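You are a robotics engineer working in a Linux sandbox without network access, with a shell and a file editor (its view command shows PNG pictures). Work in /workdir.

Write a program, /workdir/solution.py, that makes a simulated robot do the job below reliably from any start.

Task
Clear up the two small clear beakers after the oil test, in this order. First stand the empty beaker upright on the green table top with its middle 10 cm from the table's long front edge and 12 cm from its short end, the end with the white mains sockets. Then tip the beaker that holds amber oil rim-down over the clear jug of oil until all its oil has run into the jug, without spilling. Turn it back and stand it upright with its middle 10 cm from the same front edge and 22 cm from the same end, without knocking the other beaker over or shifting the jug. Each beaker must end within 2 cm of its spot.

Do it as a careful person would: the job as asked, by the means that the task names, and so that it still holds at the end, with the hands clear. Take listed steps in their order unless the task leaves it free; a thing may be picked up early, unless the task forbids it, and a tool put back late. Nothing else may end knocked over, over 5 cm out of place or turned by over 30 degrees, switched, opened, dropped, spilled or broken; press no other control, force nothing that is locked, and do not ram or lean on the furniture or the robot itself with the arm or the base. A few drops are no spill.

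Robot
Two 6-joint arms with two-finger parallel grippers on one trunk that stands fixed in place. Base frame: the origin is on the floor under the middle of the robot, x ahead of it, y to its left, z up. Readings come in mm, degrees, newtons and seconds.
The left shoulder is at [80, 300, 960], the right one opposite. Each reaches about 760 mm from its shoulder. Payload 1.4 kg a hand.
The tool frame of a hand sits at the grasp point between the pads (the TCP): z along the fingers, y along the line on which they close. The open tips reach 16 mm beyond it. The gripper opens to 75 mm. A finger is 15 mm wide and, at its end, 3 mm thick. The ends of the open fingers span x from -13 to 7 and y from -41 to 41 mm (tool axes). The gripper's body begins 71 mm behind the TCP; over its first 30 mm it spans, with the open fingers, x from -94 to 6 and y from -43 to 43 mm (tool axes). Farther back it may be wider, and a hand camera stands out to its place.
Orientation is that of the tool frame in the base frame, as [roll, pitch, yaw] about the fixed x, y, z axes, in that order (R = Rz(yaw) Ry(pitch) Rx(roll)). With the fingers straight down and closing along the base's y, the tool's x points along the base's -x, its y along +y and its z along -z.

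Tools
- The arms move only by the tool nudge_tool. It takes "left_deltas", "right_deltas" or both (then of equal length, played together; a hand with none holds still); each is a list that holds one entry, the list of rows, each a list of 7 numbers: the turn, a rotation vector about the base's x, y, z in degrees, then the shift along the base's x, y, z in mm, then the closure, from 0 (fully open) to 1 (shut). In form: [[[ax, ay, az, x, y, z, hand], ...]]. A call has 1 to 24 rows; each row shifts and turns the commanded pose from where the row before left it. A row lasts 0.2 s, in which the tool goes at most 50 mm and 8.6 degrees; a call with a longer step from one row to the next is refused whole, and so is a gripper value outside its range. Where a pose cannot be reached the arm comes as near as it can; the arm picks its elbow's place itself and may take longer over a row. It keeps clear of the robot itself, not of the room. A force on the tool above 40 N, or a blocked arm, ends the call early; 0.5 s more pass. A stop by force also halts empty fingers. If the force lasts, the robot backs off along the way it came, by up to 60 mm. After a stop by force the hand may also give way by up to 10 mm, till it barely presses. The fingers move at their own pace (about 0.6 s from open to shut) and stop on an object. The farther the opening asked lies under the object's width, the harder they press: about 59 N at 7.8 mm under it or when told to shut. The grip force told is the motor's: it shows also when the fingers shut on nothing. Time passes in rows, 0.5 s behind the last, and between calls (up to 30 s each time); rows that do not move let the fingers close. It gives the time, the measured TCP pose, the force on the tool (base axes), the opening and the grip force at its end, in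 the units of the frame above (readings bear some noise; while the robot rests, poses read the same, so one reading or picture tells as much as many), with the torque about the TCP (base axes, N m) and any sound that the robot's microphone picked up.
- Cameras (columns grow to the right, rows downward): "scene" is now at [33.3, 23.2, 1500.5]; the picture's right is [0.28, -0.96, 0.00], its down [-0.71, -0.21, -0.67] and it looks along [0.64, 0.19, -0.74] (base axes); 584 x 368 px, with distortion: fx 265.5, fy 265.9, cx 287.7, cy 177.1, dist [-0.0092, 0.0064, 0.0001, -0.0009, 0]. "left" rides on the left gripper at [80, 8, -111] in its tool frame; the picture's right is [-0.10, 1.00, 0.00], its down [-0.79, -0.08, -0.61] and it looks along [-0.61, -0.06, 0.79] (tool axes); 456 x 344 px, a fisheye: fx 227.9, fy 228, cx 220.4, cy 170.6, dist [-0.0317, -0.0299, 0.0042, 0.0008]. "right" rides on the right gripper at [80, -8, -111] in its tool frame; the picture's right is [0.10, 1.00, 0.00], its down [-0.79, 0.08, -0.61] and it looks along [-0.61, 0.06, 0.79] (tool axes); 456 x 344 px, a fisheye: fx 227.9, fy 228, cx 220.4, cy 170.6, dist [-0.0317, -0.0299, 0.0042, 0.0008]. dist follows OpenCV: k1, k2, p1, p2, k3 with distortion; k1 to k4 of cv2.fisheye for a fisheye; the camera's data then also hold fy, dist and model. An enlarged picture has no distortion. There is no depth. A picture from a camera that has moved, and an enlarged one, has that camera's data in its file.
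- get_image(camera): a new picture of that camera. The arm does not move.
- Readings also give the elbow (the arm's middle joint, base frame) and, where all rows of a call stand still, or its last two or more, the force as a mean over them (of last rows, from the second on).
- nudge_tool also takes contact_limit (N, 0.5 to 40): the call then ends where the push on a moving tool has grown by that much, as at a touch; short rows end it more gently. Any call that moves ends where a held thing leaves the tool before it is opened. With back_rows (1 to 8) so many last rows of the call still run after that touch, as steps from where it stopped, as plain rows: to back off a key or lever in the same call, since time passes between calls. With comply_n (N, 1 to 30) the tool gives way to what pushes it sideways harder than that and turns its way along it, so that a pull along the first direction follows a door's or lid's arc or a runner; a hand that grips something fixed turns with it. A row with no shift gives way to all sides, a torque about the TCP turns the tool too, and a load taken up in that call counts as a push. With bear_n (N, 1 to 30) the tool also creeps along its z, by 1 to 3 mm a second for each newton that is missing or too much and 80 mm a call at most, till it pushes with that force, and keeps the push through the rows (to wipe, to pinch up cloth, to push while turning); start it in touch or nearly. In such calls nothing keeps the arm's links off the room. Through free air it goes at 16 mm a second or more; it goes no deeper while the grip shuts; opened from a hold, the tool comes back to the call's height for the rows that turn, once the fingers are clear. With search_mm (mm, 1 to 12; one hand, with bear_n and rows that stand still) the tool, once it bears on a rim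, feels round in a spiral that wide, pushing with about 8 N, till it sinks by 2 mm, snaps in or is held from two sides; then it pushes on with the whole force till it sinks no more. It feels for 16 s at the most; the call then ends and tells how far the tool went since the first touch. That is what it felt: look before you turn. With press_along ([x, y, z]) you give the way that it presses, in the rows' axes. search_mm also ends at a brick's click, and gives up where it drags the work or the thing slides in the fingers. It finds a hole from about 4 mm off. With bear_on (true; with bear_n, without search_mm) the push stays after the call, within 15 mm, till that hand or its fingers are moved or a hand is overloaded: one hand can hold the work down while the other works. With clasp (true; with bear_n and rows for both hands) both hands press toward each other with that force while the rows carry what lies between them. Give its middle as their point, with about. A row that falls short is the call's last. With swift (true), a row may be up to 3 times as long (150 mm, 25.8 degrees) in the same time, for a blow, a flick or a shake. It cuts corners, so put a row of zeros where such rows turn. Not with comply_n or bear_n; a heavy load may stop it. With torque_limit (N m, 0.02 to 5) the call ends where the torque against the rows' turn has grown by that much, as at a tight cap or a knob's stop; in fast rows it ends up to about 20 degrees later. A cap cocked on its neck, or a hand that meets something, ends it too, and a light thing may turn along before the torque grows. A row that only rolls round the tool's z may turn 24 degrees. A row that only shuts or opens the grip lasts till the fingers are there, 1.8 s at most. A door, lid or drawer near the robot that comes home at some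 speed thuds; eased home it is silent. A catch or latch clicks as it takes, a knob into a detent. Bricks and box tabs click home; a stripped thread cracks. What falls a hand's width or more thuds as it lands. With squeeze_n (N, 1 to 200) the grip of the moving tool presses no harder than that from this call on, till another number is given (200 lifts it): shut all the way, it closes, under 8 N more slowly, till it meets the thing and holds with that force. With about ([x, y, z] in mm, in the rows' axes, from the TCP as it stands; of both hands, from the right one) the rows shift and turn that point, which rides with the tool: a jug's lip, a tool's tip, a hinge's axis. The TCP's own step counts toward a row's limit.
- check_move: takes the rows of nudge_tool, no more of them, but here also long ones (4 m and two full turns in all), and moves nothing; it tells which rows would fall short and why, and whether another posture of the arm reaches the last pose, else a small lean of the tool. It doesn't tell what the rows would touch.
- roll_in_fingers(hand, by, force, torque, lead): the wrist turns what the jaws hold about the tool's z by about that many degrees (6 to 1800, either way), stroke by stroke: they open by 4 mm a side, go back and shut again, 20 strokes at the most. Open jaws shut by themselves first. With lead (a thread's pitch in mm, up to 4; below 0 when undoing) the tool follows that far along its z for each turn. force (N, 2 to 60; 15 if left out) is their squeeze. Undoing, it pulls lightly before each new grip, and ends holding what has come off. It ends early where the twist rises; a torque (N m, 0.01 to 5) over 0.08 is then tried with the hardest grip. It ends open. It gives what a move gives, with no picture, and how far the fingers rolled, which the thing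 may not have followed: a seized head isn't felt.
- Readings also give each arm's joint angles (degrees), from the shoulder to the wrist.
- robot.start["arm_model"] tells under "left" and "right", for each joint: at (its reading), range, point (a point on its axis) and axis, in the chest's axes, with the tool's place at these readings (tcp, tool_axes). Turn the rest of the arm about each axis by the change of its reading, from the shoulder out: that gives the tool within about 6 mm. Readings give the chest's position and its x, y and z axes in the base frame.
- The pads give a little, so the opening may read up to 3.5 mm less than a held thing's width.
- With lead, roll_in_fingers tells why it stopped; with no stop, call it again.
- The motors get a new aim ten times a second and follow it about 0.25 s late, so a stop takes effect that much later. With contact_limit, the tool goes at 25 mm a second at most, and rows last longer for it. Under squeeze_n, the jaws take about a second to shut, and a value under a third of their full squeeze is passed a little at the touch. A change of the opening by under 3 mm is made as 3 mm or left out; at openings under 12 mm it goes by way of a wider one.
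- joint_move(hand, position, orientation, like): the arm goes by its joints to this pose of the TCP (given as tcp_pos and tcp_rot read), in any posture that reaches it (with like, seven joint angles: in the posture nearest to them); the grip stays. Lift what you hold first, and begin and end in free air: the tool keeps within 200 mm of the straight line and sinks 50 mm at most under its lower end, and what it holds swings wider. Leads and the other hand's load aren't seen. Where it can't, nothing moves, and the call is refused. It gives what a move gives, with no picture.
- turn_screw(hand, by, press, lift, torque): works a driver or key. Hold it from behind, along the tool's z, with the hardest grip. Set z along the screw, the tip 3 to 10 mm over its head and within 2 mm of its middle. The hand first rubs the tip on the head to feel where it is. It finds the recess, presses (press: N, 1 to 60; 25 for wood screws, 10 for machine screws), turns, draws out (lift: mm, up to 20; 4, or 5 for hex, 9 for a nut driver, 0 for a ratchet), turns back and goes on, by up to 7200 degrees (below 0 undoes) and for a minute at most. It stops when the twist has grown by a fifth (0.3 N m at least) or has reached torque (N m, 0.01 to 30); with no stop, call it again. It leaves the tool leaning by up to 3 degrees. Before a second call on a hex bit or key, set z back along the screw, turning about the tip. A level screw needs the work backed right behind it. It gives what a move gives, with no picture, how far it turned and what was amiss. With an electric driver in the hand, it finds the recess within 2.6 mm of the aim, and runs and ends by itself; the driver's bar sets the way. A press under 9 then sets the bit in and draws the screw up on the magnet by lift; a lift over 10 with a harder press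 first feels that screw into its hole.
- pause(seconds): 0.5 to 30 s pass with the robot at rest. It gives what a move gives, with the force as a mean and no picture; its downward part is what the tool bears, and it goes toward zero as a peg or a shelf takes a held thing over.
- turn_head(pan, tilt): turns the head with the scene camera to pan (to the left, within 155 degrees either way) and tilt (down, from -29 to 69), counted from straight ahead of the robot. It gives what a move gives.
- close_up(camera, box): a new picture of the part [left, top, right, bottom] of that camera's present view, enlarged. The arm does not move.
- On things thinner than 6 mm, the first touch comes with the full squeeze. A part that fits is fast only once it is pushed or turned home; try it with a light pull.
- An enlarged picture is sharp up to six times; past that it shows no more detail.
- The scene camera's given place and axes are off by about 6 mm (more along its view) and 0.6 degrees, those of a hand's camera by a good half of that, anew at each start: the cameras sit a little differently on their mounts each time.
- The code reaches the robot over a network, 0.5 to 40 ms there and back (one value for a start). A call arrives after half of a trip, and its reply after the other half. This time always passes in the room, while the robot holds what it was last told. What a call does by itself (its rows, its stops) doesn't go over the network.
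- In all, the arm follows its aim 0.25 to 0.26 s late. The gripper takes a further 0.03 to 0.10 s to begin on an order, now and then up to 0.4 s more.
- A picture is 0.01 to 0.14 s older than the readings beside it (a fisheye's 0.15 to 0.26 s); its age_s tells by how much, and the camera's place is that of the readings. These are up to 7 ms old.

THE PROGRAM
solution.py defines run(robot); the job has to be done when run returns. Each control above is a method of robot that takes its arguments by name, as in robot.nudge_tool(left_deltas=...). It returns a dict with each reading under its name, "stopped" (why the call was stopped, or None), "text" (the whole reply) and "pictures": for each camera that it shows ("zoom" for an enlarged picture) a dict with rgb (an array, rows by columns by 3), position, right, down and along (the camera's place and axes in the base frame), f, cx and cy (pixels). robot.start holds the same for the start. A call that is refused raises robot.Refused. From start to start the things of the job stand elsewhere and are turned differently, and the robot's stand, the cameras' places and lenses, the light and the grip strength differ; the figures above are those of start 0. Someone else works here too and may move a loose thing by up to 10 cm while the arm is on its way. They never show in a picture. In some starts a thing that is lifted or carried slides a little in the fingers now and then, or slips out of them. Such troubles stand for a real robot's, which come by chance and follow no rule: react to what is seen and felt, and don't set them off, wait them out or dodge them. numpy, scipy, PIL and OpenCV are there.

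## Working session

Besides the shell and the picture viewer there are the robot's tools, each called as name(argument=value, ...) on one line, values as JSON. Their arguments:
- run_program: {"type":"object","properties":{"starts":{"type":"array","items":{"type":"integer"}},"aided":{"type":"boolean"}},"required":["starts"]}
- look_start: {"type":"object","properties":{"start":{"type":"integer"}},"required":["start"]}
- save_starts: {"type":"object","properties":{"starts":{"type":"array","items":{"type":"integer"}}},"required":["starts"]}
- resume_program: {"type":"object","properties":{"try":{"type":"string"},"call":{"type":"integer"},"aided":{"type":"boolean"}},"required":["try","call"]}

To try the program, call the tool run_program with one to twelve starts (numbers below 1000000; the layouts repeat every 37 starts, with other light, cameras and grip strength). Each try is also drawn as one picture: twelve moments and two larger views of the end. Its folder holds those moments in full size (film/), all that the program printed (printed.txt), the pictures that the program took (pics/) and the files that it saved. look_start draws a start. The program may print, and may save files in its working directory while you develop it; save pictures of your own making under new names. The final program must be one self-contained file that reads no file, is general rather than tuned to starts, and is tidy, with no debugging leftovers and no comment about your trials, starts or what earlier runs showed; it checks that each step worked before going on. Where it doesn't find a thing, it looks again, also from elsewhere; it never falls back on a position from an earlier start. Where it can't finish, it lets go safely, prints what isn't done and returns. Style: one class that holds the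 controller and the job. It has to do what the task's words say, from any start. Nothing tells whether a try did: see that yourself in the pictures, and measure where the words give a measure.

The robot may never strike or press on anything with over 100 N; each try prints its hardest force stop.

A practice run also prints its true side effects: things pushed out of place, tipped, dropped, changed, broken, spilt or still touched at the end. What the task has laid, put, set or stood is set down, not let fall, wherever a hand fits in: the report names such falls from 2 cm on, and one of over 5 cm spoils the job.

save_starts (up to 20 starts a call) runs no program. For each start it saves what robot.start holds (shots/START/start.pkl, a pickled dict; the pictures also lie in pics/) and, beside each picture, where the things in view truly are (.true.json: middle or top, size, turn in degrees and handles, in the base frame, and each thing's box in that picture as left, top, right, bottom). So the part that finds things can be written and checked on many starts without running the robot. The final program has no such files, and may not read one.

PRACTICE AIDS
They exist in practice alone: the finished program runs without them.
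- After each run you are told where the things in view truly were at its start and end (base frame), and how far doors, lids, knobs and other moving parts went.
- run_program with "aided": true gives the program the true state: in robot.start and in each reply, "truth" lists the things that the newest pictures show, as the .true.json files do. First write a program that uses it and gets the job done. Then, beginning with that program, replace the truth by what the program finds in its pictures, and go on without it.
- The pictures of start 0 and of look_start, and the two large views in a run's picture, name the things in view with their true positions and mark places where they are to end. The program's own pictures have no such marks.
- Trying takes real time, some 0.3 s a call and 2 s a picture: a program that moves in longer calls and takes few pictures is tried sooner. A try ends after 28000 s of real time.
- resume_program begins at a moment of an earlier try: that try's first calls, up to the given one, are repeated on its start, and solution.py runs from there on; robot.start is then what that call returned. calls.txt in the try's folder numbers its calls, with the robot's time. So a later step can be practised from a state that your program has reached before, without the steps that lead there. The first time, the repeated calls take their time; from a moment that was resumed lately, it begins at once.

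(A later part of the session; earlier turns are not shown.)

View /workdir/pics/m.png

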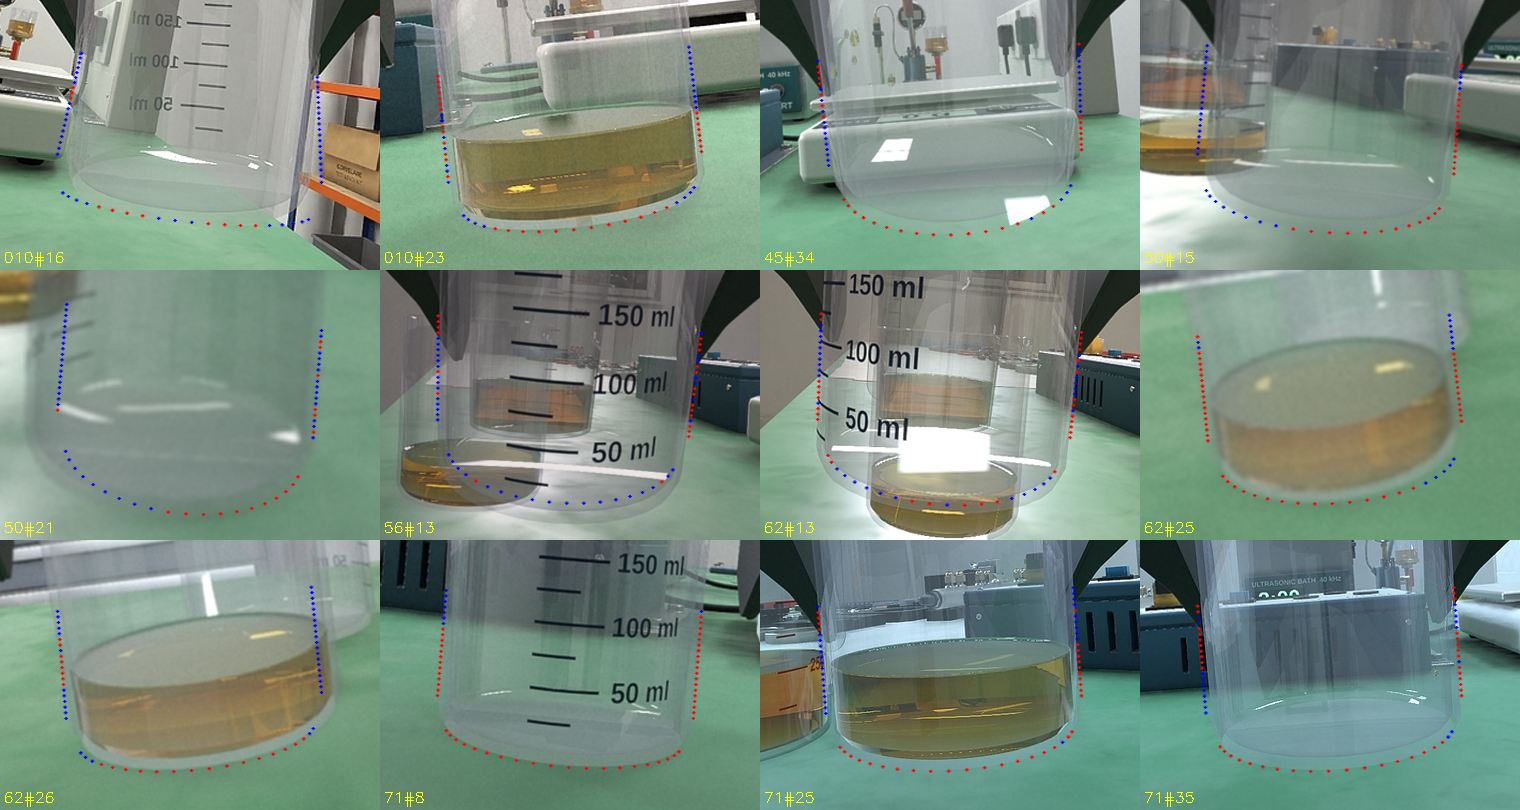

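```bash
cd /workdir && ls && cat mk.sh && wc -l src/* && cat src/a_head.py src/b_move.py
```

```text
__pycache__
base.py
dev.py
kin.py
lst.py
mk.sh
mont.py
pics
rp.py
runs
shots
solution.py
src
start0
t0.py
t1.py
t2.py
t3.py
t4.py
t5.py
t6.py
t7.py
v1.py
v2.py
v3.py
v4.py
v5.py
#!/bin/sh
cd /workdir; cat src/[a-f]_*.py > solution.py
[ "$1" = final ] || cat dev.py $1 >> solution.py
python3 -m py_compile solution.py && wc -l solution.py
  206 src/a_head.py
   81 src/b_move.py
  179 src/c_see.py
   82 src/d_hand.py
  141 src/e_plan.py
  180 src/f_job.py
  869 total
"""Stand the empty beaker on its spot, pour the other one into the jug and stand it beside the first.

Lengths are in mm, angles in degrees.  A thing's place is the middle of its foot.  A hand's stance is
(x, y, z, heading, slant): the fingers point along the heading and down by the slant, and close level.
"""
import itertools

import cv2
import numpy as np
from scipy.interpolate import interp1d
from scipy.ndimage import map_coordinates
from scipy.spatial.transform import Rotation, Slerp

UP = np.array([0.0, 0.0, 1.0])
SIDE = {"left": 1, "right": -1}

TABLE_HEIGHT = 800.0
EMPTY, OILED = "empty beaker", "oil beaker"
SPOTS = {EMPTY: (120.0, 100.0), OILED: (220.0, 100.0)}  # from the end, from the front
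FREE_STRIP = (900.0, 285.0)  # along the front edge, and back to the instruments
INSTRUMENT_HEIGHT = 90.0

BEAKER = (33.5, 35.8, 78.0)  # foot radius, rim radius, height
BEAKER_FOOT, BEAKER_WALL = 32.5, 35.0  # radii as a hand's camera shows them from near
JUG = (49.0, 60.0, 145.0)
JUG_OIL = (46.5, 47.5, 39.0)
HANDLE_REACH = 94.0
SURE = 0.65  # match of an outline from which a thing counts as found

GRIP_HEIGHT = 45.0
GRIP_SLANT = 35.0
SQUEEZE = 30.0
CARRY_HEIGHT = 28.0
SPOT_TOLERANCE = 11.0
APPROACH = ((100.0, 60.0), (62.0, 10.0), (36.0, 0.0), (22.0, 0.0))  # behind and above the grip
OVER_ALL = 1010.0
PARKED = (200.0, 560.0, 1040.0, 60.0, 50.0)
POUR_TILTS = (115.0, 150.0)  # least and most
POUR_GAP = 28.0  # between the jug's rim and what moves over it
LIP_SHORT = 12.0  # of the jug's middle
DRAIN_SECONDS = 10.0
BEARABLE = 1.6  # strain
MOST_STEPS = 14

# The left arm: its root, its links, its wrist in the tool frame, and the ranges of its joints after the first.
ARM_ROOT = (60.0, 300.0, 960.0)
LINKS = (20.0, 264.0, 252.2, 74.0)
FOREARM_KINK = 13.76
WRIST = (-44.2, 0.0, -166.3)
JOINT_RANGES = ((-88, 118), (0, 175), (-88, 88), (-88, 88), (-118, 118))
DECK = (155.0, 845.0)  # front and top of the trunk's deck

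# Balls (x, y, z, radius) in the tool frame that cover the open hand, its wrist and its camera.
HAND = np.array([(x, side * y, z, 2) for side in (1, -1) for x, y, z in (
    (4, 39, 14), (4, 43, -10), (4, 50, -30), (4, 60, -52), (4, 60, -66), (4, 42, -85), (-8, 39, 14),
    (-28, 41, -10), (-48, 46, -30), (-25, 60, -58), (-55, 60, -58), (-92, 55, -52), (-92, 55, -66),
    (-92, 42, -100))] + [(4, 0, -72, 2), (-92, 0, -66, 2), (-44, 0, -110, 32), (-44, 0, -166, 52),
                         (15, 0, -120, 8), (40, 0, -120, 8), (63, 0, -120, 8), (88, 0, -120, 14)], float)


def unit(vector):
    return vector / np.linalg.norm(vector, axis=-1, keepdims=True)


def level(heading):
    """The level unit vector with that heading."""
    angle = np.radians(heading)
    return np.stack([np.cos(angle), np.sin(angle), np.zeros_like(angle)], -1)


def grid(*ranges):
    """All combinations of values about zero, each given as (greatest, step)."""
    values = [step * np.arange(-(most // step), most // step + 1) for most, step in ranges]
    return np.stack(np.meshgrid(*values, indexing="ij"), -1).reshape(-1, len(ranges))


def turn(vector):
    """Rotation matrices of rotation vectors."""
    vector = np.asarray(vector, float)
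    return Rotation.from_rotvec(vector.reshape(-1, 3), degrees=True).as_matrix().reshape(vector.shape + (3,))


def turn_between(old, new):
    return Rotation.from_matrix(new @ old.T).as_rotvec(degrees=True)


def stance_pose(stance):
    """The tool's places and axes (as columns) in these stances."""
    stance = np.asarray(stance, float)
    slant = np.radians(stance[..., 4:5])
    across = level(stance[..., 3] + 90)
    along = np.cos(slant) * level(stance[..., 3]) - np.sin(slant) * UP
    return stance[..., :3], np.stack([np.cross(across, along), across, along], -1)


def beaker_frame(axis):
    """Ahead, sideways and up (as rows, in the tool frame) for a beaker with that axis between the fingers."""
    ahead = unit(np.cross((0, 1, 0), axis))
    return np.array([ahead, np.cross(axis, ahead), axis])


def project(picture, points):
    """Pixels of these points; a lens's slight distortion is left out, enlarged pictures have none."""
    offset = points - picture["position"]
    flat = np.stack([offset @ picture["right"], offset @ picture["down"]], -1)
    depth = (offset @ picture["along"])[..., None]
    if picture.get("model") == "fisheye":
        radius = np.linalg.norm(flat, axis=-1, keepdims=True) + 1e-9
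        flat = flat / radius * np.arctan2(radius, depth)
    else:
        flat = flat / np.maximum(depth, 1.0)
    return picture["f"] * flat + (picture["cx"], picture["cy"])


def sample(image, pixels, outside=0.0):
    return map_coordinates(image, [pixels[..., 1], pixels[..., 0]], order=1, cval=outside)


def shades(picture, blur=1.0):
    """Clear plastic shows as paleness against the green top, oil as amber."""
    smooth = cv2.GaussianBlur(picture["rgb"].astype(np.float32), (0, 0), blur) + 8
    red, green, blue = np.log(smooth).transpose(2, 0, 1)
    return {"pale": (red + blue) / 2 - green, "amber": red - blue, "red": red - green,
            "light": (red + green + blue) / 3, "green": smooth[..., 1] - (smooth[..., 0] + smooth[..., 2]) / 2}


def outline(eye, foot, shape, axis=UP, count=16):
    """Points round a vessel's outline as seen from the eye (foot, side, rim, side), and their tangents."""
    low, high, height = shape
    sight = eye - foot
    rise = (sight * axis).sum(-1, keepdims=True)
    toward = sight - rise * axis
    span = np.linalg.norm(toward, axis=-1, keepdims=True)
    toward = toward / span
    across = np.cross(axis, toward)
    half = np.arccos(np.clip((low + (high - low) / height * rise) / span, -1, 1))
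    part = (np.arange(count) + 0.5) / count
    near, far, edge = half * (2 * part - 1), half + 2 * (np.pi - half) * part, half + 0 * part
    angle = np.concatenate([np.where(rise > 0, near, far[..., ::-1]), edge,
                            np.where(rise > height, far, near[..., ::-1]), -edge], -1)[..., None]
    up = np.concatenate([0 * part, part, 0 * part + 1, part[::-1]])[:, None]
    spoke = np.cos(angle) * toward[..., None, :] + np.sin(angle) * across[..., None, :]
    axis = axis[..., None, :]
    points = foot[..., None, :] + (low + (high - low) * up) * spoke + height * up * axis
    tangents = np.where((up == 0) | (up == 1), np.cross(axis, spoke), axis + (high - low) / height * spoke)
    return points, tangents


def outward(picture, points, tangents, inside):
    """Pixels of these edge points, and the edge's normals in the picture that lead away from inside."""
    pixels = project(picture, points)
    normals = unit(project(picture, points + tangents) - pixels)[..., ::-1] * (1, -1)
    away = ((pixels - project(picture, inside)) * normals).sum(-1, keepdims=True)
    return pixels, np.where(away < 0, -normals, normals)


def edge_sensor(image, faint):
    """A function that tells, from -1 to 1, how surely the image falls off at pixels along normals."""
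    slope = -np.stack(np.gradient(image))
    down, across = slope / np.sqrt((slope ** 2).sum(0) + faint ** 2)
    return lambda pixels, normals: sample(across, pixels) * normals[..., 0] + sample(down, pixels) * normals[..., 1]


def wall_sensor(picture, distance):
    """The same for the outermost edge of a clear wall, that far away, where it meets the green top."""
    scale = picture["f"] / distance
    red = shades(picture, 0.5 * scale)["red"]
    red = np.clip(red - np.percentile(red, 25), -0.1, 0.3)

    def sense(pixels, normals):
        inner, outer, beyond = (sample(red, pixels + scale * mm * normals, 0.3) for mm in (-0.8, 0.8, 3.5))
        return np.tanh((np.minimum(inner, beyond + 0.11) - np.minimum(outer, beyond + 0.11)) / 0.06)

    return sense


def fit_edges(picture, sense, model, guess, doubt, reaches):
    """Adjusts a model (values -> points, tangents, inside) to the edges sensed within so many pixels of it.

    Returns the values and, for each point, whether it lies on an edge.
    """
    values = guess = np.asarray(guess, float)
    stiffness = np.diag(np.broadcast_to(2.0 / np.asarray(doubt), guess.shape) ** 2)
    for reach in reaches:
        pixels, normals = outward(picture, *model(values))
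        offsets = np.arange(-reach, reach + 0.1, 0.25)
        falls = sense(pixels + offsets[:, None, None] * normals, normals)
        best = falls.argmax(0)
        clear = np.clip(falls.max(0), 0, 1) * (np.abs(offsets[best]) < reach)
        slopes = np.array([((project(picture, model(values + nudge)[0]) - pixels) * normals).sum(1)
                           for nudge in np.eye(len(values))])
        change = np.zeros(len(values))
        for scale in np.geomspace(reach, reach / 3, 8):
            weighted = slopes * clear ** 2 / (1 + ((change @ slopes - offsets[best]) / scale) ** 2) ** 2
            change = np.linalg.solve(weighted @ slopes.T + stiffness,
                                     weighted @ offsets[best] + stiffness @ (guess - values))
        values = values + change
    return values, (clear > 0.45) & (np.abs(change @ slopes - offsets[best]) < 0.6 * reach)


class BeakerJob:
    """The controller of both arms and the job that they do."""

    class Setback(Exception):
        """A step did not work; the hands are cleared, the table is looked over and it is tried anew."""


    def __init__(self, robot):
        self.robot, self.state = robot, robot.start
        self.closure = dict.fromkeys(SIDE, 0.0)
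        self.offset = {hand: np.zeros(3) for hand in SIDE}  # an arm's readings less the head camera's measure
        self.trim = {hand: np.eye(3) for hand in SIDE}  # a tool's read axes in its true ones
        self.eyes = {hand: self.hand_camera(hand) for hand in SIDE}
        self.eye_quality = dict.fromkeys(SIDE, 0.0)
        self.view = self.gaze = self.corner = self.edges = None
        self.places = {}
        self.holder = self.held = self.grasp = None  # the grasp is the beaker's foot and axis in the tool frame
        self.oil_left, self.pours = True, 0
        self.settings = dict.fromkeys(SPOTS, 0)

    # ---------------------------------------------------------------- moving

    def reading(self, hand):
        angles = self.state[hand + "_tcp_rot"]
        return np.array(self.state[hand + "_tcp_pos"]), Rotation.from_euler("xyz", angles, degrees=True).as_matrix()

    def pose(self, hand):
        """The tool's place and axes, corrected by what its camera has seen."""
        place, axes = self.reading(hand)
        return place - self.offset[hand], axes @ self.trim[hand].T

    def stance(self, hand):
        place, axes = self.pose(hand)
        heading = np.degrees(np.arctan2(-axes[0, 1], axes[1, 1]))
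        return np.r_[place, heading, np.degrees(np.arctan2(-axes[2, 2], axes[:, 2] @ level(heading)))]

    def gripping(self, hand):
        return self.closure[hand] > 0 and 55 < self.state[hand + "_opening"] < 73.5

    def nudge(self, hand, rows, **options):
        """Plays rows (turn, shift) and checks that the arm ran free and still holds what it held."""
        rows = [[*map(float, row), self.closure[hand]] for row in rows]
        self.state = self.robot.nudge_tool(**{hand + "_deltas": [rows]}, **options)
        if hand == self.holder and not self.gripping(hand):
            self.places[self.held] = self.held_foot() * (1, 1, 0) + TABLE_HEIGHT * UP
            self.holder = None
            raise self.Setback(f"the {self.held} slipped out of the fingers")
        if self.state["stopped"]:
            raise self.Setback(f"the {hand} arm was stopped: {self.state['stopped']}")

    def follow(self, hand, places, axes, pace=1.0):
        """Takes the tool through these poses; pace 1 is 150 mm or 30 degrees a second."""
        place, turned = self.pose(hand)
        places, turns = np.vstack([place, places]), Rotation.from_matrix([turned, *axes])
        angles = np.degrees((turns[1:] * turns[:-1].inv()).magnitude())
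        lengths = np.maximum(np.linalg.norm(np.diff(places, axis=0), axis=1) / 30, angles / 6) / pace + 1e-6
        marks = np.r_[0, np.cumsum(lengths)]
        times = np.linspace(0, marks[-1], int(marks[-1]) + 2)
        places, turns = interp1d(marks, places, axis=0)(times), Slerp(marks, turns)(times)
        rows = np.c_[(turns[1:] * turns[:-1].inv()).as_rotvec(degrees=True), np.diff(places, axis=0)]
        for part in np.array_split(np.arange(len(rows)), len(rows) // 23 + 1):
            place, turned = self.pose(hand)
            lag = np.r_[turn_between(turned, turns[int(part[0])].as_matrix()), places[part[0]] - place]
            if np.linalg.norm(lag[3:]) > 50 or np.linalg.norm(lag[:3]) > 20:
                raise self.Setback(f"the {hand} arm did not follow its path")
            self.nudge(hand, [*(rows[part] + lag / len(part)), np.zeros(6)])

    def reach(self, hand, place, axes, sideways=2.0, tries=4):
        """Goes straight to a pose, and on by what friction leaves of the way."""
        for _ in range(tries):
            here, turned = self.pose(hand)
            miss = place - here
            if abs(miss @ axes[:, 1]) < sideways and np.linalg.norm(miss) < 3 * sideways and \
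                    np.linalg.norm(turn_between(turned, axes)) < 2:
                break
            self.follow(hand, [place], [axes], 0.4)
        if np.linalg.norm(place - self.pose(hand)[0]) > 15:
            raise self.Setback(f"the {hand} hand did not get where it should")

    def set_fingers(self, hand, closure):
        self.closure[hand] = closure
        self.nudge(hand, np.zeros((7, 6)), squeeze_n=SQUEEZE)

    def held_foot(self):
        place, axes = self.pose(self.holder)
        return place + axes @ self.grasp[0]
```

```bash
cd /workdir && cat src/c_see.py src/d_hand.py
```

```text
    # ---------------------------------------------------------------- the head's camera

    def on_table(self, along, back):
        """The place that far from the table's end and from its front edge."""
        return self.corner + np.multiply.outer(along, self.edges[0]) + np.multiply.outer(back, self.edges[1])

    def from_edges(self, places):
        return (places - self.corner) @ np.linalg.pinv(self.edges)

    def enlarge(self, camera, view, points, margin):
        """An enlarged picture of the part of that camera's view which holds these points."""
        pixels = project(view, np.reshape(points, (-1, 3)))
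        size = np.array(view["rgb"].shape[1::-1])
        low = np.clip(pixels.min(0) - margin, 0, size - 40)
        high = np.clip(pixels.max(0) + margin, low + 40, size)
        return self.robot.close_up(camera=camera, box=[int(value) for value in (*low, *high)])["pictures"]["zoom"]

    def aim_head(self, pan, tilt):
        self.state = self.robot.turn_head(pan=float(pan), tilt=float(tilt))
        self.view = self.robot.get_image(camera="scene")["pictures"]["scene"]

    def overview(self):
        """A picture of the strip along the table's front edge."""
        strip = self.on_table(*np.meshgrid((-50, FREE_STRIP[0]), (-50, FREE_STRIP[1])))
        return self.enlarge("scene", self.view, [strip, strip + BEAKER[2] * UP], 4)

    def rough_corner(self):
        """Takes the near corner of the green top from the head's plain view; tells whether there is one."""
        pale = shades(self.view)["pale"]
        grey, green = np.percentile(pale, (65, 4))
        cell, origin = 5.0, np.array([0.0, -1200.0])
        ground = np.stack(np.meshgrid(np.arange(0, 1700, cell), np.arange(-1200, 1200, cell), TABLE_HEIGHT), -1)
        mask = sample(pale, project(self.view, ground[:, :, 0])) < (grey + green) / 2
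        mask = cv2.morphologyEx(mask.astype(np.uint8), cv2.MORPH_OPEN, np.ones((9, 9), np.uint8))
        shapes = cv2.findContours(mask, cv2.RETR_EXTERNAL, cv2.CHAIN_APPROX_NONE)[0]
        shapes = [shape for shape in shapes if cv2.contourArea(shape) * cell ** 2 > 1e5]
        if not shapes:
            return False
        border = origin + cell * np.concatenate(shapes)[:, 0]
        choices = []
        for heading in np.arange(0.0, 360.0):
            edges = level(np.array([heading, heading - 90]))
            spread = border @ edges[:, :2].T
            least = np.percentile(spread, 2, axis=0)
            close = (spread - least).max(1) < 600
            support = (np.abs(spread[close] - least) < 9).sum(0).min()
            corner = least @ edges + TABLE_HEIGHT * UP
            if least[1] > 0 and support > 25:
                choices.append((support - np.linalg.norm(least) / 5, corner, edges))
        if choices:
            _, self.corner, self.edges = max(choices, key=lambda choice: choice[0])
        return bool(choices)

    def exact_corner(self, picture):
        """Fits the top's front edge and end in an enlarged picture; tells whether both are there."""
        green = shades(picture, 0.8)["green"]
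        stations, depths = np.arange(40.0, 440.0, 4.0), np.arange(55.0, -45.0, -0.5)
        lines = []
        for edge, inward in (self.edges, self.edges[::-1]):
            ground = self.corner + stations[:, None, None] * edge + depths[:, None] * inward
            profiles = sample(green, project(picture, ground), np.nan).reshape(-1, 5, len(depths)).mean(1)
            falls = np.nan_to_num((profiles[:, :-10] - profiles[:, 10:]) / np.nanpercentile(profiles, 80))
            found = []
            for station, fall in zip(stations.reshape(-1, 5).mean(1), falls):
                first = np.argmax(fall > max(0.2, 0.45 * fall.max()))
                if fall[first] > 0.2:
                    found.append((station, depths[first + 5 + fall[first:first + 10].argmax()]))
            if len(found) < 8:
                return False
            along, depth = np.transpose(found)
            tries = [np.polyfit(along[[a, b]], depth[[a, b]], 1) for a, b in itertools.combinations(range(len(along)), 2)]
            agree = max((np.abs(np.polyval(line, along) - depth) < 1.5 for line in tries), key=np.sum)
            if agree.sum() < 8:
                return False
            slope, shift = np.polyfit(along[agree], depth[agree], 1)
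            lines.append((self.corner + shift * inward, unit(edge + slope * inward)))
        edges = np.array([direction for _, direction in lines])
        if abs(edges[0] @ edges[1]) > 0.06:
            return False
        self.corner = lines[0][0] + edges[0] * ((lines[1][0] - lines[0][0]) @ np.linalg.pinv(edges))[0]
        self.edges = edges
        return True

    def find_table(self):
        for pan, tilt in ((0, 50), (-20, 55), (20, 45), (-45, 55), (45, 50)):
            self.aim_head(pan, tilt)
            if self.rough_corner() and self.exact_corner(self.overview()):
                sight = unit(self.on_table(FREE_STRIP[0] / 2, FREE_STRIP[1] / 2) - self.view["position"])
                self.gaze = np.degrees([np.arctan2(sight[1], sight[0]) / 2, np.arcsin(-sight[2])])
                return
        raise self.Setback("the table's corner was not found")

    def vessels(self, picture, image, shape, faint):
        """Places on the free strip where the image shows such a vessel, with the share of its outline seen."""
        places = self.on_table(*np.meshgrid(np.arange(20, FREE_STRIP[0], 3.0), np.arange(20, FREE_STRIP[1], 3.0)))
        eye, middle = picture["position"], shape[2] / 2 * UP
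        edges = outward(picture, *outline(eye, places, shape, count=8), places[..., None, :] + middle)
        match = edge_sensor(cv2.GaussianBlur(image, (0, 0), 1.0), faint)(*edges).mean(-1)
        sense = edge_sensor(image, 2 * faint)

        def model(spot):
            foot = np.r_[spot, TABLE_HEIGHT]
            return *outline(eye, foot, shape), foot + middle

        found = []
        while len(found) < 5 and match.max() > 0.4:
            place = places[np.unravel_index(match.argmax(), match.shape)]
            spot, seen = fit_edges(picture, sense, model, place[:2], 10.0, (3, 2))
            found.append((np.r_[spot, TABLE_HEIGHT], seen.mean(), match.max()))
            match[np.linalg.norm(places - place, axis=-1) < 1.6 * shape[0]] = 0
        return found

    @staticmethod
    def disc(picture, image, middle, radius):
        """The image's values over a level disc."""
        rings = np.multiply.outer(radius * np.sqrt(np.linspace(0.05, 1, 6)), level(np.arange(0.0, 360.0, 15.0)))
        return sample(image, project(picture, middle + rings.reshape(-1, 3)))

    def sightings(self):
        """What may be the jug and what may be a beaker, best first, and the picture that shows them."""
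        picture = self.overview()
        shade = shades(picture)
        jugs = self.vessels(picture, np.minimum(shade["amber"], 0.7), JUG_OIL, 0.03)
        return jugs, self.vessels(picture, shade["pale"], BEAKER, 0.006), picture

    def survey(self):
        """With the arms parked, finds the jug and both beakers, and sees which one holds oil."""
        for pan, tilt in (self.gaze, self.gaze + (15, -6), self.gaze + (-15, 6)):
            self.aim_head(pan, tilt)
            if not self.exact_corner(self.overview()):
                continue
            jugs, beakers, picture = self.sightings()
            jugs = [place for place, _, match in jugs if match > SURE]
            beakers = [place for place, _, match in beakers
                       if match > SURE and jugs and np.linalg.norm(place - jugs[0]) > JUG[0] + BEAKER[0]][:2]
            if len(beakers) == 2:
                break
        else:
            raise self.Setback("the jug and two upright beakers were not found")
        amber = shades(picture)["amber"]
        oil = [(self.disc(picture, amber, place + 8 * UP, 24) > 0.25).mean() for place in beakers]
        if max(oil) > 0.4 or not self.places:
            swap = oil[0] > oil[1]
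        else:
            apart = np.linalg.norm(np.array(beakers)[:, None] - [self.places[EMPTY], self.places[OILED]], axis=-1)
            swap = apart[0, 1] ** 2 + apart[1, 0] ** 2 < apart[0, 0] ** 2 + apart[1, 1] ** 2
        self.places = {"jug": jugs[0], EMPTY: beakers[int(swap)], OILED: beakers[1 - int(swap)]}
        self.oil_left = max(oil) > 0.4 or not self.pours
        return oil

    def hidden(self, place, radius):
        """Whether an arm may stand between the head's camera and a thing at that place."""
        eye = self.view["position"]
        sight = unit(place + 30 * UP - eye)
        for hand, side in SIDE.items():
            tool, axes = self.pose(hand)
            joints = [tool + axes @ WRIST, self.state[hand + "_elbow"], np.multiply(ARM_ROOT, (1, side, 1))]
            arm = interp1d(range(3), joints, axis=0)(np.linspace(0, 2, 15))
            middles, radii = np.vstack([tool + HAND[:, :3] @ axes.T, arm]), np.r_[HAND[:, 3] + 10, np.full(15, 50)]
            if (np.linalg.norm(np.cross(middles - eye, sight), axis=1) < radii + radius).any():
                return True
        return False

    def anything_moved(self):
        """Looks past the arms at the things on the table, and notes the new places of those that were moved."""
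        jugs, beakers, _ = self.sightings()
        moved = False
        for name, place in self.places.items():
            seen, radius = (jugs, JUG[0]) if name == "jug" else (beakers, BEAKER[0])
            if self.holder and name == self.held or any(np.linalg.norm(spot - place) < 10 for spot, _, _ in seen):
                continue
            others = [other for key, other in self.places.items() if key != name]
            new = [spot for spot, _, match in seen if match > SURE and np.linalg.norm(spot - place) < 140
                   and np.linalg.norm(np.subtract(others, spot), axis=1).min() > 2 * BEAKER[0]]
            if new:
                self.places[name] = new[0]
            moved |= bool(new) or not self.hidden(place, radius)
        return moved

    # ---------------------------------------------------------------- the hands' cameras

    def hand_camera(self, hand):
        """That hand's camera in its tool frame."""
        picture, (place, axes) = self.robot.start["pictures"][hand], self.reading(hand)
        camera = {name: unit(picture[name] @ axes) for name in ("right", "down", "along")}
        return {**picture, **camera, "position": (picture["position"] - place) @ axes}

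    def hand_picture(self, hand, points, margin):
        """An enlarged picture of these points, with its camera in the tool frame."""
        eye = self.eyes[hand]
        picture = self.enlarge(hand, eye, points, margin)
        return {**picture, **{name: eye[name] for name in ("position", "right", "down", "along")}}

    def adjust_eye(self, hand):
        """Finds how the camera sits on its mount from where it shows the edges of the open fingers."""
        z = np.linspace(8.0, -40.0, 17)
        inner = np.stack([0.7 * z + 0.0005 * z ** 2 - 17.0, 0 * z + 37.5, z], -1)
        outer = np.stack([0 * z + 6.0, 42.9 - 0.2 * z + 0.0042 * z ** 2, z], -1)
        edges = np.array([inner, outer, inner * (1, -1, 1), outer * (1, -1, 1)])
        points, inside = edges.reshape(-1, 3), edges[[1, 0, 3, 2]].reshape(-1, 3)
        tangents = np.gradient(edges, axis=1).reshape(-1, 3)
        picture = self.hand_picture(hand, points, 20)
        sense = edge_sensor(-shades(picture)["light"], 0.06)
        shifts = grid((14, 1.75), (8, 1.0), (15, 3.0))[:, None]
        match = sense(*outward(picture, points + shifts, tangents, inside + shifts)).mean(-1)
        shift, seen = fit_edges(picture, sense, lambda shift: (points + shift, tangents, inside + shift),
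                                shifts[match.argmax(), 0], 10.0, (4, 2.5))
        if seen.mean() > max(self.eye_quality[hand], 0.4):
            self.eye_quality[hand] = seen.mean()
            self.eyes[hand]["position"] = self.eyes[hand]["position"] - shift

    def sight_beaker(self, hand, foot, axis, doubt):
        """The foot and axis of a beaker in the tool frame, or None.

        They are sought within doubt of those given: ahead, sideways and up, and leaning ahead and sideways.
        """
        eye, frame, doubt = self.eyes[hand]["position"], beaker_frame(axis), np.array(doubt, float)
        pivot = foot + GRIP_HEIGHT * axis

        def placed(values):
            leaning = unit(axis + np.tan(np.radians(values[..., 3:])) @ frame[:2])
            return pivot + values[..., :3] @ frame - GRIP_HEIGHT * leaning, leaning

        def model(values, count=20):
            foot, axis = placed(values)
            base = outline(eye, foot, (BEAKER_FOOT, BEAKER_FOOT, 1), axis, count + 2)
            wall = outline(eye, foot + 7 * axis, (BEAKER_WALL, BEAKER_WALL, 30), axis, count)
            sides = np.r_[count:2 * count, 3 * count:4 * count]
            points, tangents = (np.concatenate([low[..., 1:count + 1, :], high[..., sides, :]], -2)
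                                for low, high in zip(base, wall))
            return points, tangents, (foot + 20 * axis)[..., None, :]

        def best(choices, count):
            return choices[(sense(*outward(picture, *model(choices, count))) @ np.repeat((2, 1, 1), count)).argmax()]

        steps = np.maximum(doubt / (6, 28, 28, 1e3, 1e3), (3, 1, 1, 6, 6))
        choices = grid(*zip(doubt, steps))
        picture = self.hand_picture(hand, model(choices[::7], 3)[0], 12)
        sense = wall_sensor(picture, np.linalg.norm(foot - eye))
        guess = best(choices, 6)
        guess = best(guess + grid(*zip(np.minimum(doubt, steps), steps / 2.01)) * (1, 1, 1, 0.5, 0.5), 12)
        values, seen = fit_edges(picture, sense, model, guess, np.minimum(doubt, 5), (7, 4, 3))
        base, one_side, other_side = seen.reshape(3, -1).mean(1)
        return placed(values) if base > 0.6 and base + one_side + other_side > 1 else None

    def locate_hand(self, hand, name, doubt):
        """Corrects the hand's pose by where its camera shows a beaker that stands on the table."""
        place, axes = self.pose(hand)
        sighted = self.sight_beaker(hand, (self.places[name] - place) @ axes, UP @ axes, (doubt, doubt, doubt, 2, 2))
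        if sighted is None:
            raise self.Setback(f"the {name} is not in front of the hand")
        foot, axis = sighted
        axes = turn(np.degrees(np.cross(axes @ axis, UP))) @ axes
        read_place, read_axes = self.reading(hand)
        self.trim[hand] = axes.T @ read_axes
        self.offset[hand] = read_place + axes @ foot - self.places[name]

    def check_grasp(self):
        """Sees how the beaker sits in the fingers now."""
        self.grasp = self.sight_beaker(self.holder, *self.grasp, (9, 0.5, 20, 24, 0.3)) or self.grasp
```

```bash
cd /workdir && cat src/e_plan.py src/f_job.py
```

```text
    # ---------------------------------------------------------------- planning

    def leeway(self, hand, places, axes):
        """Degrees that the tightest joint has left in these poses; 2 mm of stretch count as one."""
        x, y, z = np.moveaxis(axes @ self.trim[hand], -1, 0)
        wrist = places + self.offset[hand] + WRIST[0] * x + WRIST[2] * z - np.multiply(ARM_ROOT, (1, SIDE[hand], 1))
        out = unit(wrist * (1, 1, 0))
        across = np.cross(UP, out)
        swing = (z * across).sum(-1)
        link = unit(z - swing[..., None] * across)
        pitch = np.arctan2((link * out).sum(-1), link[..., 2]) % (2 * np.pi)
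        normal = np.cross(link, across)
        roll = np.arctan2((normal * y).sum(-1), -(normal * x).sum(-1))
        shoulder_offset, upper, fore, last = LINKS
        far = (wrist * out).sum(-1) - shoulder_offset - last * np.sin(pitch)
        high = wrist[..., 2] - last * np.cos(pitch)
        span = np.hypot(far, high)
        elbow = np.arccos(np.clip((span ** 2 - upper ** 2 - fore ** 2) / (2 * upper * fore), -1, 1))
        shoulder = np.arctan2(far, high) - np.arctan2(fore * np.sin(elbow), upper + fore * np.cos(elbow))
        elbow += np.radians(FOREARM_KINK)
        joints = np.degrees([shoulder, elbow, pitch - shoulder - elbow, np.arcsin(np.clip(swing, -1, 1)), roll])
        spare = [np.minimum(joint - low, high - joint) for joint, (low, high) in zip(joints, JOINT_RANGES)]
        return np.min([*spare, (upper + fore - span) / 2], axis=0)

    @staticmethod
    def balls(grasp):
        """The balls that cover the hand and the beaker in it."""
        if grasp is None:
            return HAND
        foot, axis = grasp
        ahead = unit(np.cross((0, 1, 0), axis))
        ring = BEAKER[1] * level(np.arange(0.0, 360.0, 30.0)) @ np.array([ahead, np.cross(axis, ahead), axis])
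        points = np.vstack([foot + ring, foot + ring + BEAKER[2] * axis])
        return np.vstack([HAND, np.c_[points, np.ones(len(points))]])

    def obstacles(self, target):
        """Upright cylinders (middle, radius, top, gap to keep); huge ones stand for straight edges."""
        huge = 1e5
        cylinders = [((DECK[0] - huge, 0), huge, DECK[1], 4)]
        cylinders += [((ARM_ROOT[0], side * ARM_ROOT[1]), 55, ARM_ROOT[2] + 40, 4) for side in SIDE.values()]
        if self.corner is not None:
            cylinders.append((self.on_table(400, FREE_STRIP[1] + huge), huge, TABLE_HEIGHT + INSTRUMENT_HEIGHT, 4))
        for name, place in self.places.items():
            if name == "jug":
                top = TABLE_HEIGHT + JUG[2]
                cylinders += [(place, JUG[1], top, 8), (place, HANDLE_REACH, top, -28)]
            elif name != target:
                cylinders.append((place, BEAKER[1], TABLE_HEIGHT + BEAKER[2], 6))
        return cylinders

    def strain(self, hand, stances, target=None, grasp=None):
        """How tight these stances are for the joints and for the things round the hand; 1 is just bearable."""
        places, axes = stance_pose(stances)
        balls = self.balls(grasp)
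        middles = places[..., None, :] + balls[:, :3] @ np.swapaxes(axes, -1, -2)
        shortfalls = [2 * (3 - self.leeway(hand, places, axes))]
        for middle, radius, top, gap in self.obstacles(target):
            beside = np.hypot(middles[..., 0] - middle[0], middles[..., 1] - middle[1]) - radius
            above = middles[..., 2] - top
            apart = np.where(np.minimum(beside, above) > 0, np.hypot(beside, above), np.maximum(beside, above))
            shortfalls.append(gap - (apart - balls[:, 3]).min(-1))
        return np.exp(np.minimum(shortfalls, 200) / 10).sum(0)

    @staticmethod
    def stance_at(place, heading, back=0.0, up=0.0):
        """The stance that far behind and above the one in which a beaker at that place is gripped."""
        tool = place + (GRIP_HEIGHT + up) * UP - back * level(heading)
        rest = np.broadcast_arrays(heading, GRIP_SLANT, tool[..., 0])[:2]
        return np.concatenate([tool, np.stack(rest, -1)], -1)

    def best_heading(self, hand, name, place):
        """The strain and heading of the easiest way in to that beaker at that place (or at each of many)."""
        headings = np.arange(-100.0, 101.0, 5.0)
        way = [self.stance_at(place[..., None, :], headings, back, up) for back, up in (*APPROACH, (0, 0))]
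        strain = self.strain(hand, np.array(way), name).max(0) + 0.03 * (headings / 60) ** 2
        return strain.min(-1), headings[strain.argmin(-1)]

    def route(self, hand, goal):
        """Stances that lead to the goal: an empty hand goes over everything, a beaker round it, low over the table."""
        start, loaded = self.stance(hand), hand == self.holder
        sides = grid((150, 50), (150, 50), (0, 1), (30, 30), (0, 1))
        vias = np.vstack([start, goal, (start + goal) / 2 + sides])
        heights = [(start[2], goal[2])] * loaded + [(TABLE_HEIGHT + 120 + GRIP_HEIGHT,) * 2] * loaded
        ways = np.array([[start, start, via, via, goal, goal] for via in vias])
        ways = np.repeat(ways[None], len(heights) + 1, axis=0)
        ways[:, :, 1:5, 2] = np.repeat([*heights, (max(OVER_ALL, start[2]), max(OVER_ALL, goal[2]))], 2, 1)[:, None]
        ways = ways.reshape(-1, 6, 5)
        steps = interp1d(np.arange(6), ways, axis=1)(np.r_[0:1:0.5, 1:2:0.125, 2:3:0.25, 3:4:0.125, 4:5.1:0.5])
        strain = self.strain(hand, steps, self.held if loaded else None, self.grasp if loaded else None)
        lengths = np.linalg.norm(np.diff(steps, axis=1), axis=-1)
        cost = strain.max(1) + strain.mean(1) + lengths.sum(1) / 3000
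        if loaded:
            cost += (lengths * (steps[:, 1:, 2] > TABLE_HEIGHT + 100)).sum(1) / 1000
            cost += np.exp((45 - self.from_edges(steps[..., :3]).min((1, 2))) / 15)
        return ways[cost.argmin(), 1:]

    def travel(self, hand, goal):
        self.follow(hand, *stance_pose(self.route(hand, goal)), 0.6 if hand == self.holder else 1.2)

    def free_place(self, name, hands):
        """A place off the spots where these hands can set that beaker down and take it up."""
        places = self.on_table(*np.meshgrid(np.arange(70, 600, 30.0), np.arange(70, 220, 30.0))).reshape(-1, 3)
        others = [place for other, place in self.places.items() if other != name]
        others += [self.on_table(*spot) for spot in SPOTS.values()]
        cost = sum(self.best_heading(hand, name, places)[0] for hand in hands)
        cost += sum(np.exp((100 - np.linalg.norm(places - other, axis=1)) / 15) for other in others)
        return places[(cost + np.linalg.norm(places - self.places[name], axis=1) / 2000).argmin()]

    def plan_pour(self, hand, grasp):
        """The cost and the poses of the best way to tip a beaker so held over the jug, a pose every 5 degrees."""
        foot, axis = grasp
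        balls, tilts = self.balls(grasp), np.arange(0.0, POUR_TILTS[1] + 1, 5.0)
        ahead = unit(np.cross((0, 1, 0), axis))
        upright = np.array([ahead, np.cross(axis, ahead), axis])
        headings = turn(np.outer(np.arange(-180.0, 180.0, 2.0), UP))
        swerves = np.arange(-5, 6)
        plans = []
        for side, backed in itertools.product((-60, -50, -40, 40, 50, 60), (0, 70)):
            axes = turn(np.outer(tilts, (0, 1, 0))) @ turn(-side * UP) @ upright
            lip = foot + BEAKER[2] * axis + BEAKER[1] * level(side) @ upright
            places = np.outer(LIP_SHORT + backed * np.clip(1 - tilts / 45, 0, 1), (-1, 0, 0)) - axes @ lip
            middles = places[:, None] + balls[:, :3] @ np.swapaxes(axes, 1, 2)
            beside = np.maximum(np.hypot(middles[..., 0], middles[..., 1]) - balls[:, 3] - HANDLE_REACH - 20, 0)
            places[:, 2] += JUG[2] + POUR_GAP + (balls[:, 3] - middles[..., 2] - beside).max(1)
            places = self.places["jug"] + np.einsum("hij,tj->thi", headings, places)
            axes = headings @ axes[:, None]
            strain = np.exp(np.minimum(3 - self.leeway(hand, places, axes), 100) / 4)
            costs, choices = [strain[0] + abs(side) / 200], []
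            for row in strain[1:]:
                options = np.array([np.roll(costs[-1], swerve) + 0.003 * swerve ** 2 for swerve in swerves])
                choices.append(swerves[options.argmin(0)])
                costs.append(options.min(0) + row / 3)
            costs = np.array(costs) + np.interp(tilts, (0, *POUR_TILTS), (300, 3, 0))[:, None]
            last, heading = np.unravel_index(costs.argmin(), costs.shape)
            path = [heading]
            for choice in choices[:last][::-1]:
                path.insert(0, (path[0] - choice[path[0]]) % len(headings))
            path = np.arange(last + 1), path
            plans.append((costs.min(), strain[path].max() + 10 * (tilts[last] < POUR_TILTS[0]), places[path], axes[path]))
        return min(plans, key=lambda plan: plan[0])[1:]

    # ---------------------------------------------------------------- the job

    def park(self, hand):
        """Draws the open hand back from what it is round and takes it out of the head camera's way."""
        goal = np.multiply(PARKED, (1, SIDE[hand], 1, SIDE[hand], 1))
        place, axes = self.pose(hand)
        if np.linalg.norm(place - goal[:3]) < 60:
            return
        if self.closure[hand]:
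            self.set_fingers(hand, 0.0)
        stance = self.stance(hand)
        if place[2] < TABLE_HEIGHT + BEAKER[2] + 40 and stance[4] < 60:
            way = [place - back * level(stance[3]) + up * UP for back, up in APPROACH[1::-1]]
            self.follow(hand, way, [axes, axes], 0.5)
        self.travel(hand, goal)

    def pick_up(self, hand, name):
        """Steers the open fingers round the beaker by the hand's camera, grips it and lifts it a little."""
        place = self.places[name]
        strain, heading = self.best_heading(hand, name, place)
        if strain > BEARABLE:
            raise self.Setback(f"there is no room to grip the {name}")
        self.travel(hand, self.stance_at(place, heading, *APPROACH[0]))
        if self.anything_moved():
            raise self.Setback("something on the table has been moved")
        self.adjust_eye(hand)
        for stage, (back, up) in enumerate(APPROACH):
            tool, axes = stance_pose(self.stance_at(place, heading, back, up))
            for _ in range(3):
                self.reach(hand, tool, axes, 0.7 if back < 40 else 2.0)
                self.locate_hand(hand, name, 15.0 if stage else 45.0)
                if abs((tool - self.pose(hand)[0]) @ axes[:, 1]) < back / 20 + up:
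                    break
        self.reach(hand, *stance_pose(self.stance_at(place, heading)), 1.2, 3)
        tool, axes = self.pose(hand)
        foot, axis = (place - tool) @ axes * (1, 0, 1), unit(UP @ axes * (1, 0, 1))
        self.set_fingers(hand, 1.0)
        if not self.gripping(hand):
            raise self.Setback(f"the fingers did not get the {name}")
        self.holder, self.held, self.grasp = hand, name, (foot, axis)
        self.reach(hand, tool + CARRY_HEIGHT * UP, axes, 2.5, 3)
        self.check_grasp()

    def pour(self):
        """Tips the held beaker over the jug, lets it run dry and turns it back."""
        hand = self.holder
        self.anything_moved()
        for _ in range(3):
            strain, places, axes = self.plan_pour(hand, self.grasp)
            if strain > BEARABLE:
                return
            heading = np.degrees(np.arctan2(-axes[0, 0, 1], axes[0, 1, 1]))
            self.travel(hand, np.r_[places[0], heading, GRIP_SLANT])
            self.reach(hand, places[0], axes[0], 3.0)
            if not self.anything_moved():
                break
        self.pours += 1
        self.follow(hand, places[1:10], axes[1:10], 0.6)
        self.reach(hand, places[9], axes[9], 3.0, 2)
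        self.follow(hand, places[10:], axes[10:], 0.35)
        self.state = self.robot.pause(seconds=DRAIN_SECONDS)
        self.follow(hand, places[-2::-1], axes[-2::-1], 0.7)
        self.oil_left = False

    def spot_free(self, name):
        spot = self.on_table(*SPOTS[name])
        return all(np.linalg.norm(place - spot) > (HANDLE_REACH if other == "jug" else 50) + BEAKER[1]
                   for other, place in self.places.items() if other != name)

    def on_spot(self, name):
        """Whether that beaker has been stood on its spot; each new setting is judged a little more mildly."""
        miss = np.linalg.norm(self.from_edges(self.places[name]) - SPOTS[name])
        return self.settings[name] > 0 and miss < min(SPOT_TOLERANCE + 2 * (self.settings[name] - 1), 17)

    def destination(self):
        """The held beaker's spot if its turn has come and this hand gets there, else a place between."""
        hand, name = self.holder, self.held
        spot = self.on_table(*SPOTS[name])
        due = name == EMPTY or not self.oil_left
        if due and self.spot_free(name) and self.best_heading(hand, name, spot)[0] < BEARABLE:
            return spot
        return self.free_place(name, SIDE)

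    def touch_down(self, hand, height):
        """Lowers the hand in short steps till the table holds it up, then takes the push off."""
        start = self.pose(hand)[0][2]
        for step in range(1, 14):
            self.nudge(hand, [np.r_[0, 0, 0, -4 * UP], np.zeros(6)])
            now = self.pose(hand)[0][2]
            push = 4 * step - (start - now)
            if push > (10 if now < height + 4 else 18):
                self.nudge(hand, [np.r_[0, 0, 0, 0.7 * push * UP], np.zeros(6)])
                return
        raise self.Setback("the table was not felt")

    def set_down(self):
        """Carries the held beaker to its place, stands it there and lets go."""
        hand, name = self.holder, self.held
        for _ in range(3):
            place = self.destination()
            heading = self.best_heading(hand, name, place)[1]
            self.travel(hand, self.stance_at(place, heading, up=CARRY_HEIGHT + 5))
            if not self.anything_moved():
                break
        for height in (15, 9):
            self.check_grasp()
            foot, axis = self.grasp
            slant = np.clip(np.degrees(np.arctan2(-axis[2], -axis[0])), GRIP_SLANT - 4, GRIP_SLANT + 15)
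            axes = stance_pose([0, 0, 0, heading, slant])[1]
            tool = place - axes @ foot
            self.reach(hand, tool + height * UP, axes, 1.5, 3)
        self.touch_down(hand, tool[2])
        self.places[name], self.holder = place, None
        self.settings[name] += 1
        self.set_fingers(hand, 0.0)

    def next_beaker(self):
        """The beaker to take up next, or None when the job is done."""
        if not self.on_spot(EMPTY):
            in_the_way = np.linalg.norm(self.places[OILED] - self.on_table(*SPOTS[EMPTY])) < 50 + BEAKER[1]
            return OILED if in_the_way else EMPTY
        return OILED if self.oil_left or not self.on_spot(OILED) else None

    def pour_due(self, name):
        return name == OILED and self.oil_left and self.on_spot(EMPTY)

    def best_hand(self, name):
        """The hand that gets at the beaker best and can do with it what comes next."""
        axes = stance_pose([0, 0, 0, 0, GRIP_SLANT])[1]

        def cost(hand):
            if self.pour_due(name):
                onward = self.plan_pour(hand, (-GRIP_HEIGHT * UP @ axes, UP @ axes))[0]
            else:
                onward = self.best_heading(hand, name, self.on_table(*SPOTS[name]))[0]
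            first = self.best_heading(hand, name, self.places[name])[0]
            return first + 100 * (first > BEARABLE) + (onward if onward < BEARABLE else 2 * BEARABLE)

        return min(SIDE, key=cost)

    def step(self):
        """Takes one beaker one stage further; tells whether the job was found done instead."""
        if self.holder is None:
            for hand in sorted(SIDE, key=lambda hand: self.pose(hand)[0][2]):
                self.park(hand)
            if self.gaze is None:
                self.find_table()
            self.survey()
            name = self.next_beaker()
            if name is None:
                return True
            self.pick_up(self.best_hand(name), name)
        if self.pour_due(self.held):
            self.pour()
        self.set_down()
        return False

    def give_up(self):
        """Stands down what is held, clears the hands and says what is not done."""
        for action in [self.set_down] * bool(self.holder) + [lambda hand=hand: self.park(hand) for hand in SIDE]:
            try:
                action()
            except (self.Setback, self.robot.Refused) as trouble:
                print(f"While clearing the hands: {trouble}.")
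        undone = [f"the {name} is not seen on its spot" for name in SPOTS if not (self.places and self.on_spot(name))]
        print("Not done: " + ("; ".join(undone + ["the oil is not poured"] * self.oil_left) or "the last check") + ".")

    def run(self):
        for _ in range(MOST_STEPS):
            try:
                if self.step():
                    print("Done: the oil is poured and both beakers stand on their spots.")
                    return
            except (self.Setback, self.robot.Refused) as trouble:
                print(f"Trying anew: {trouble}.")
        self.give_up()


def run(robot):
    BeakerJob(robot).run()
```

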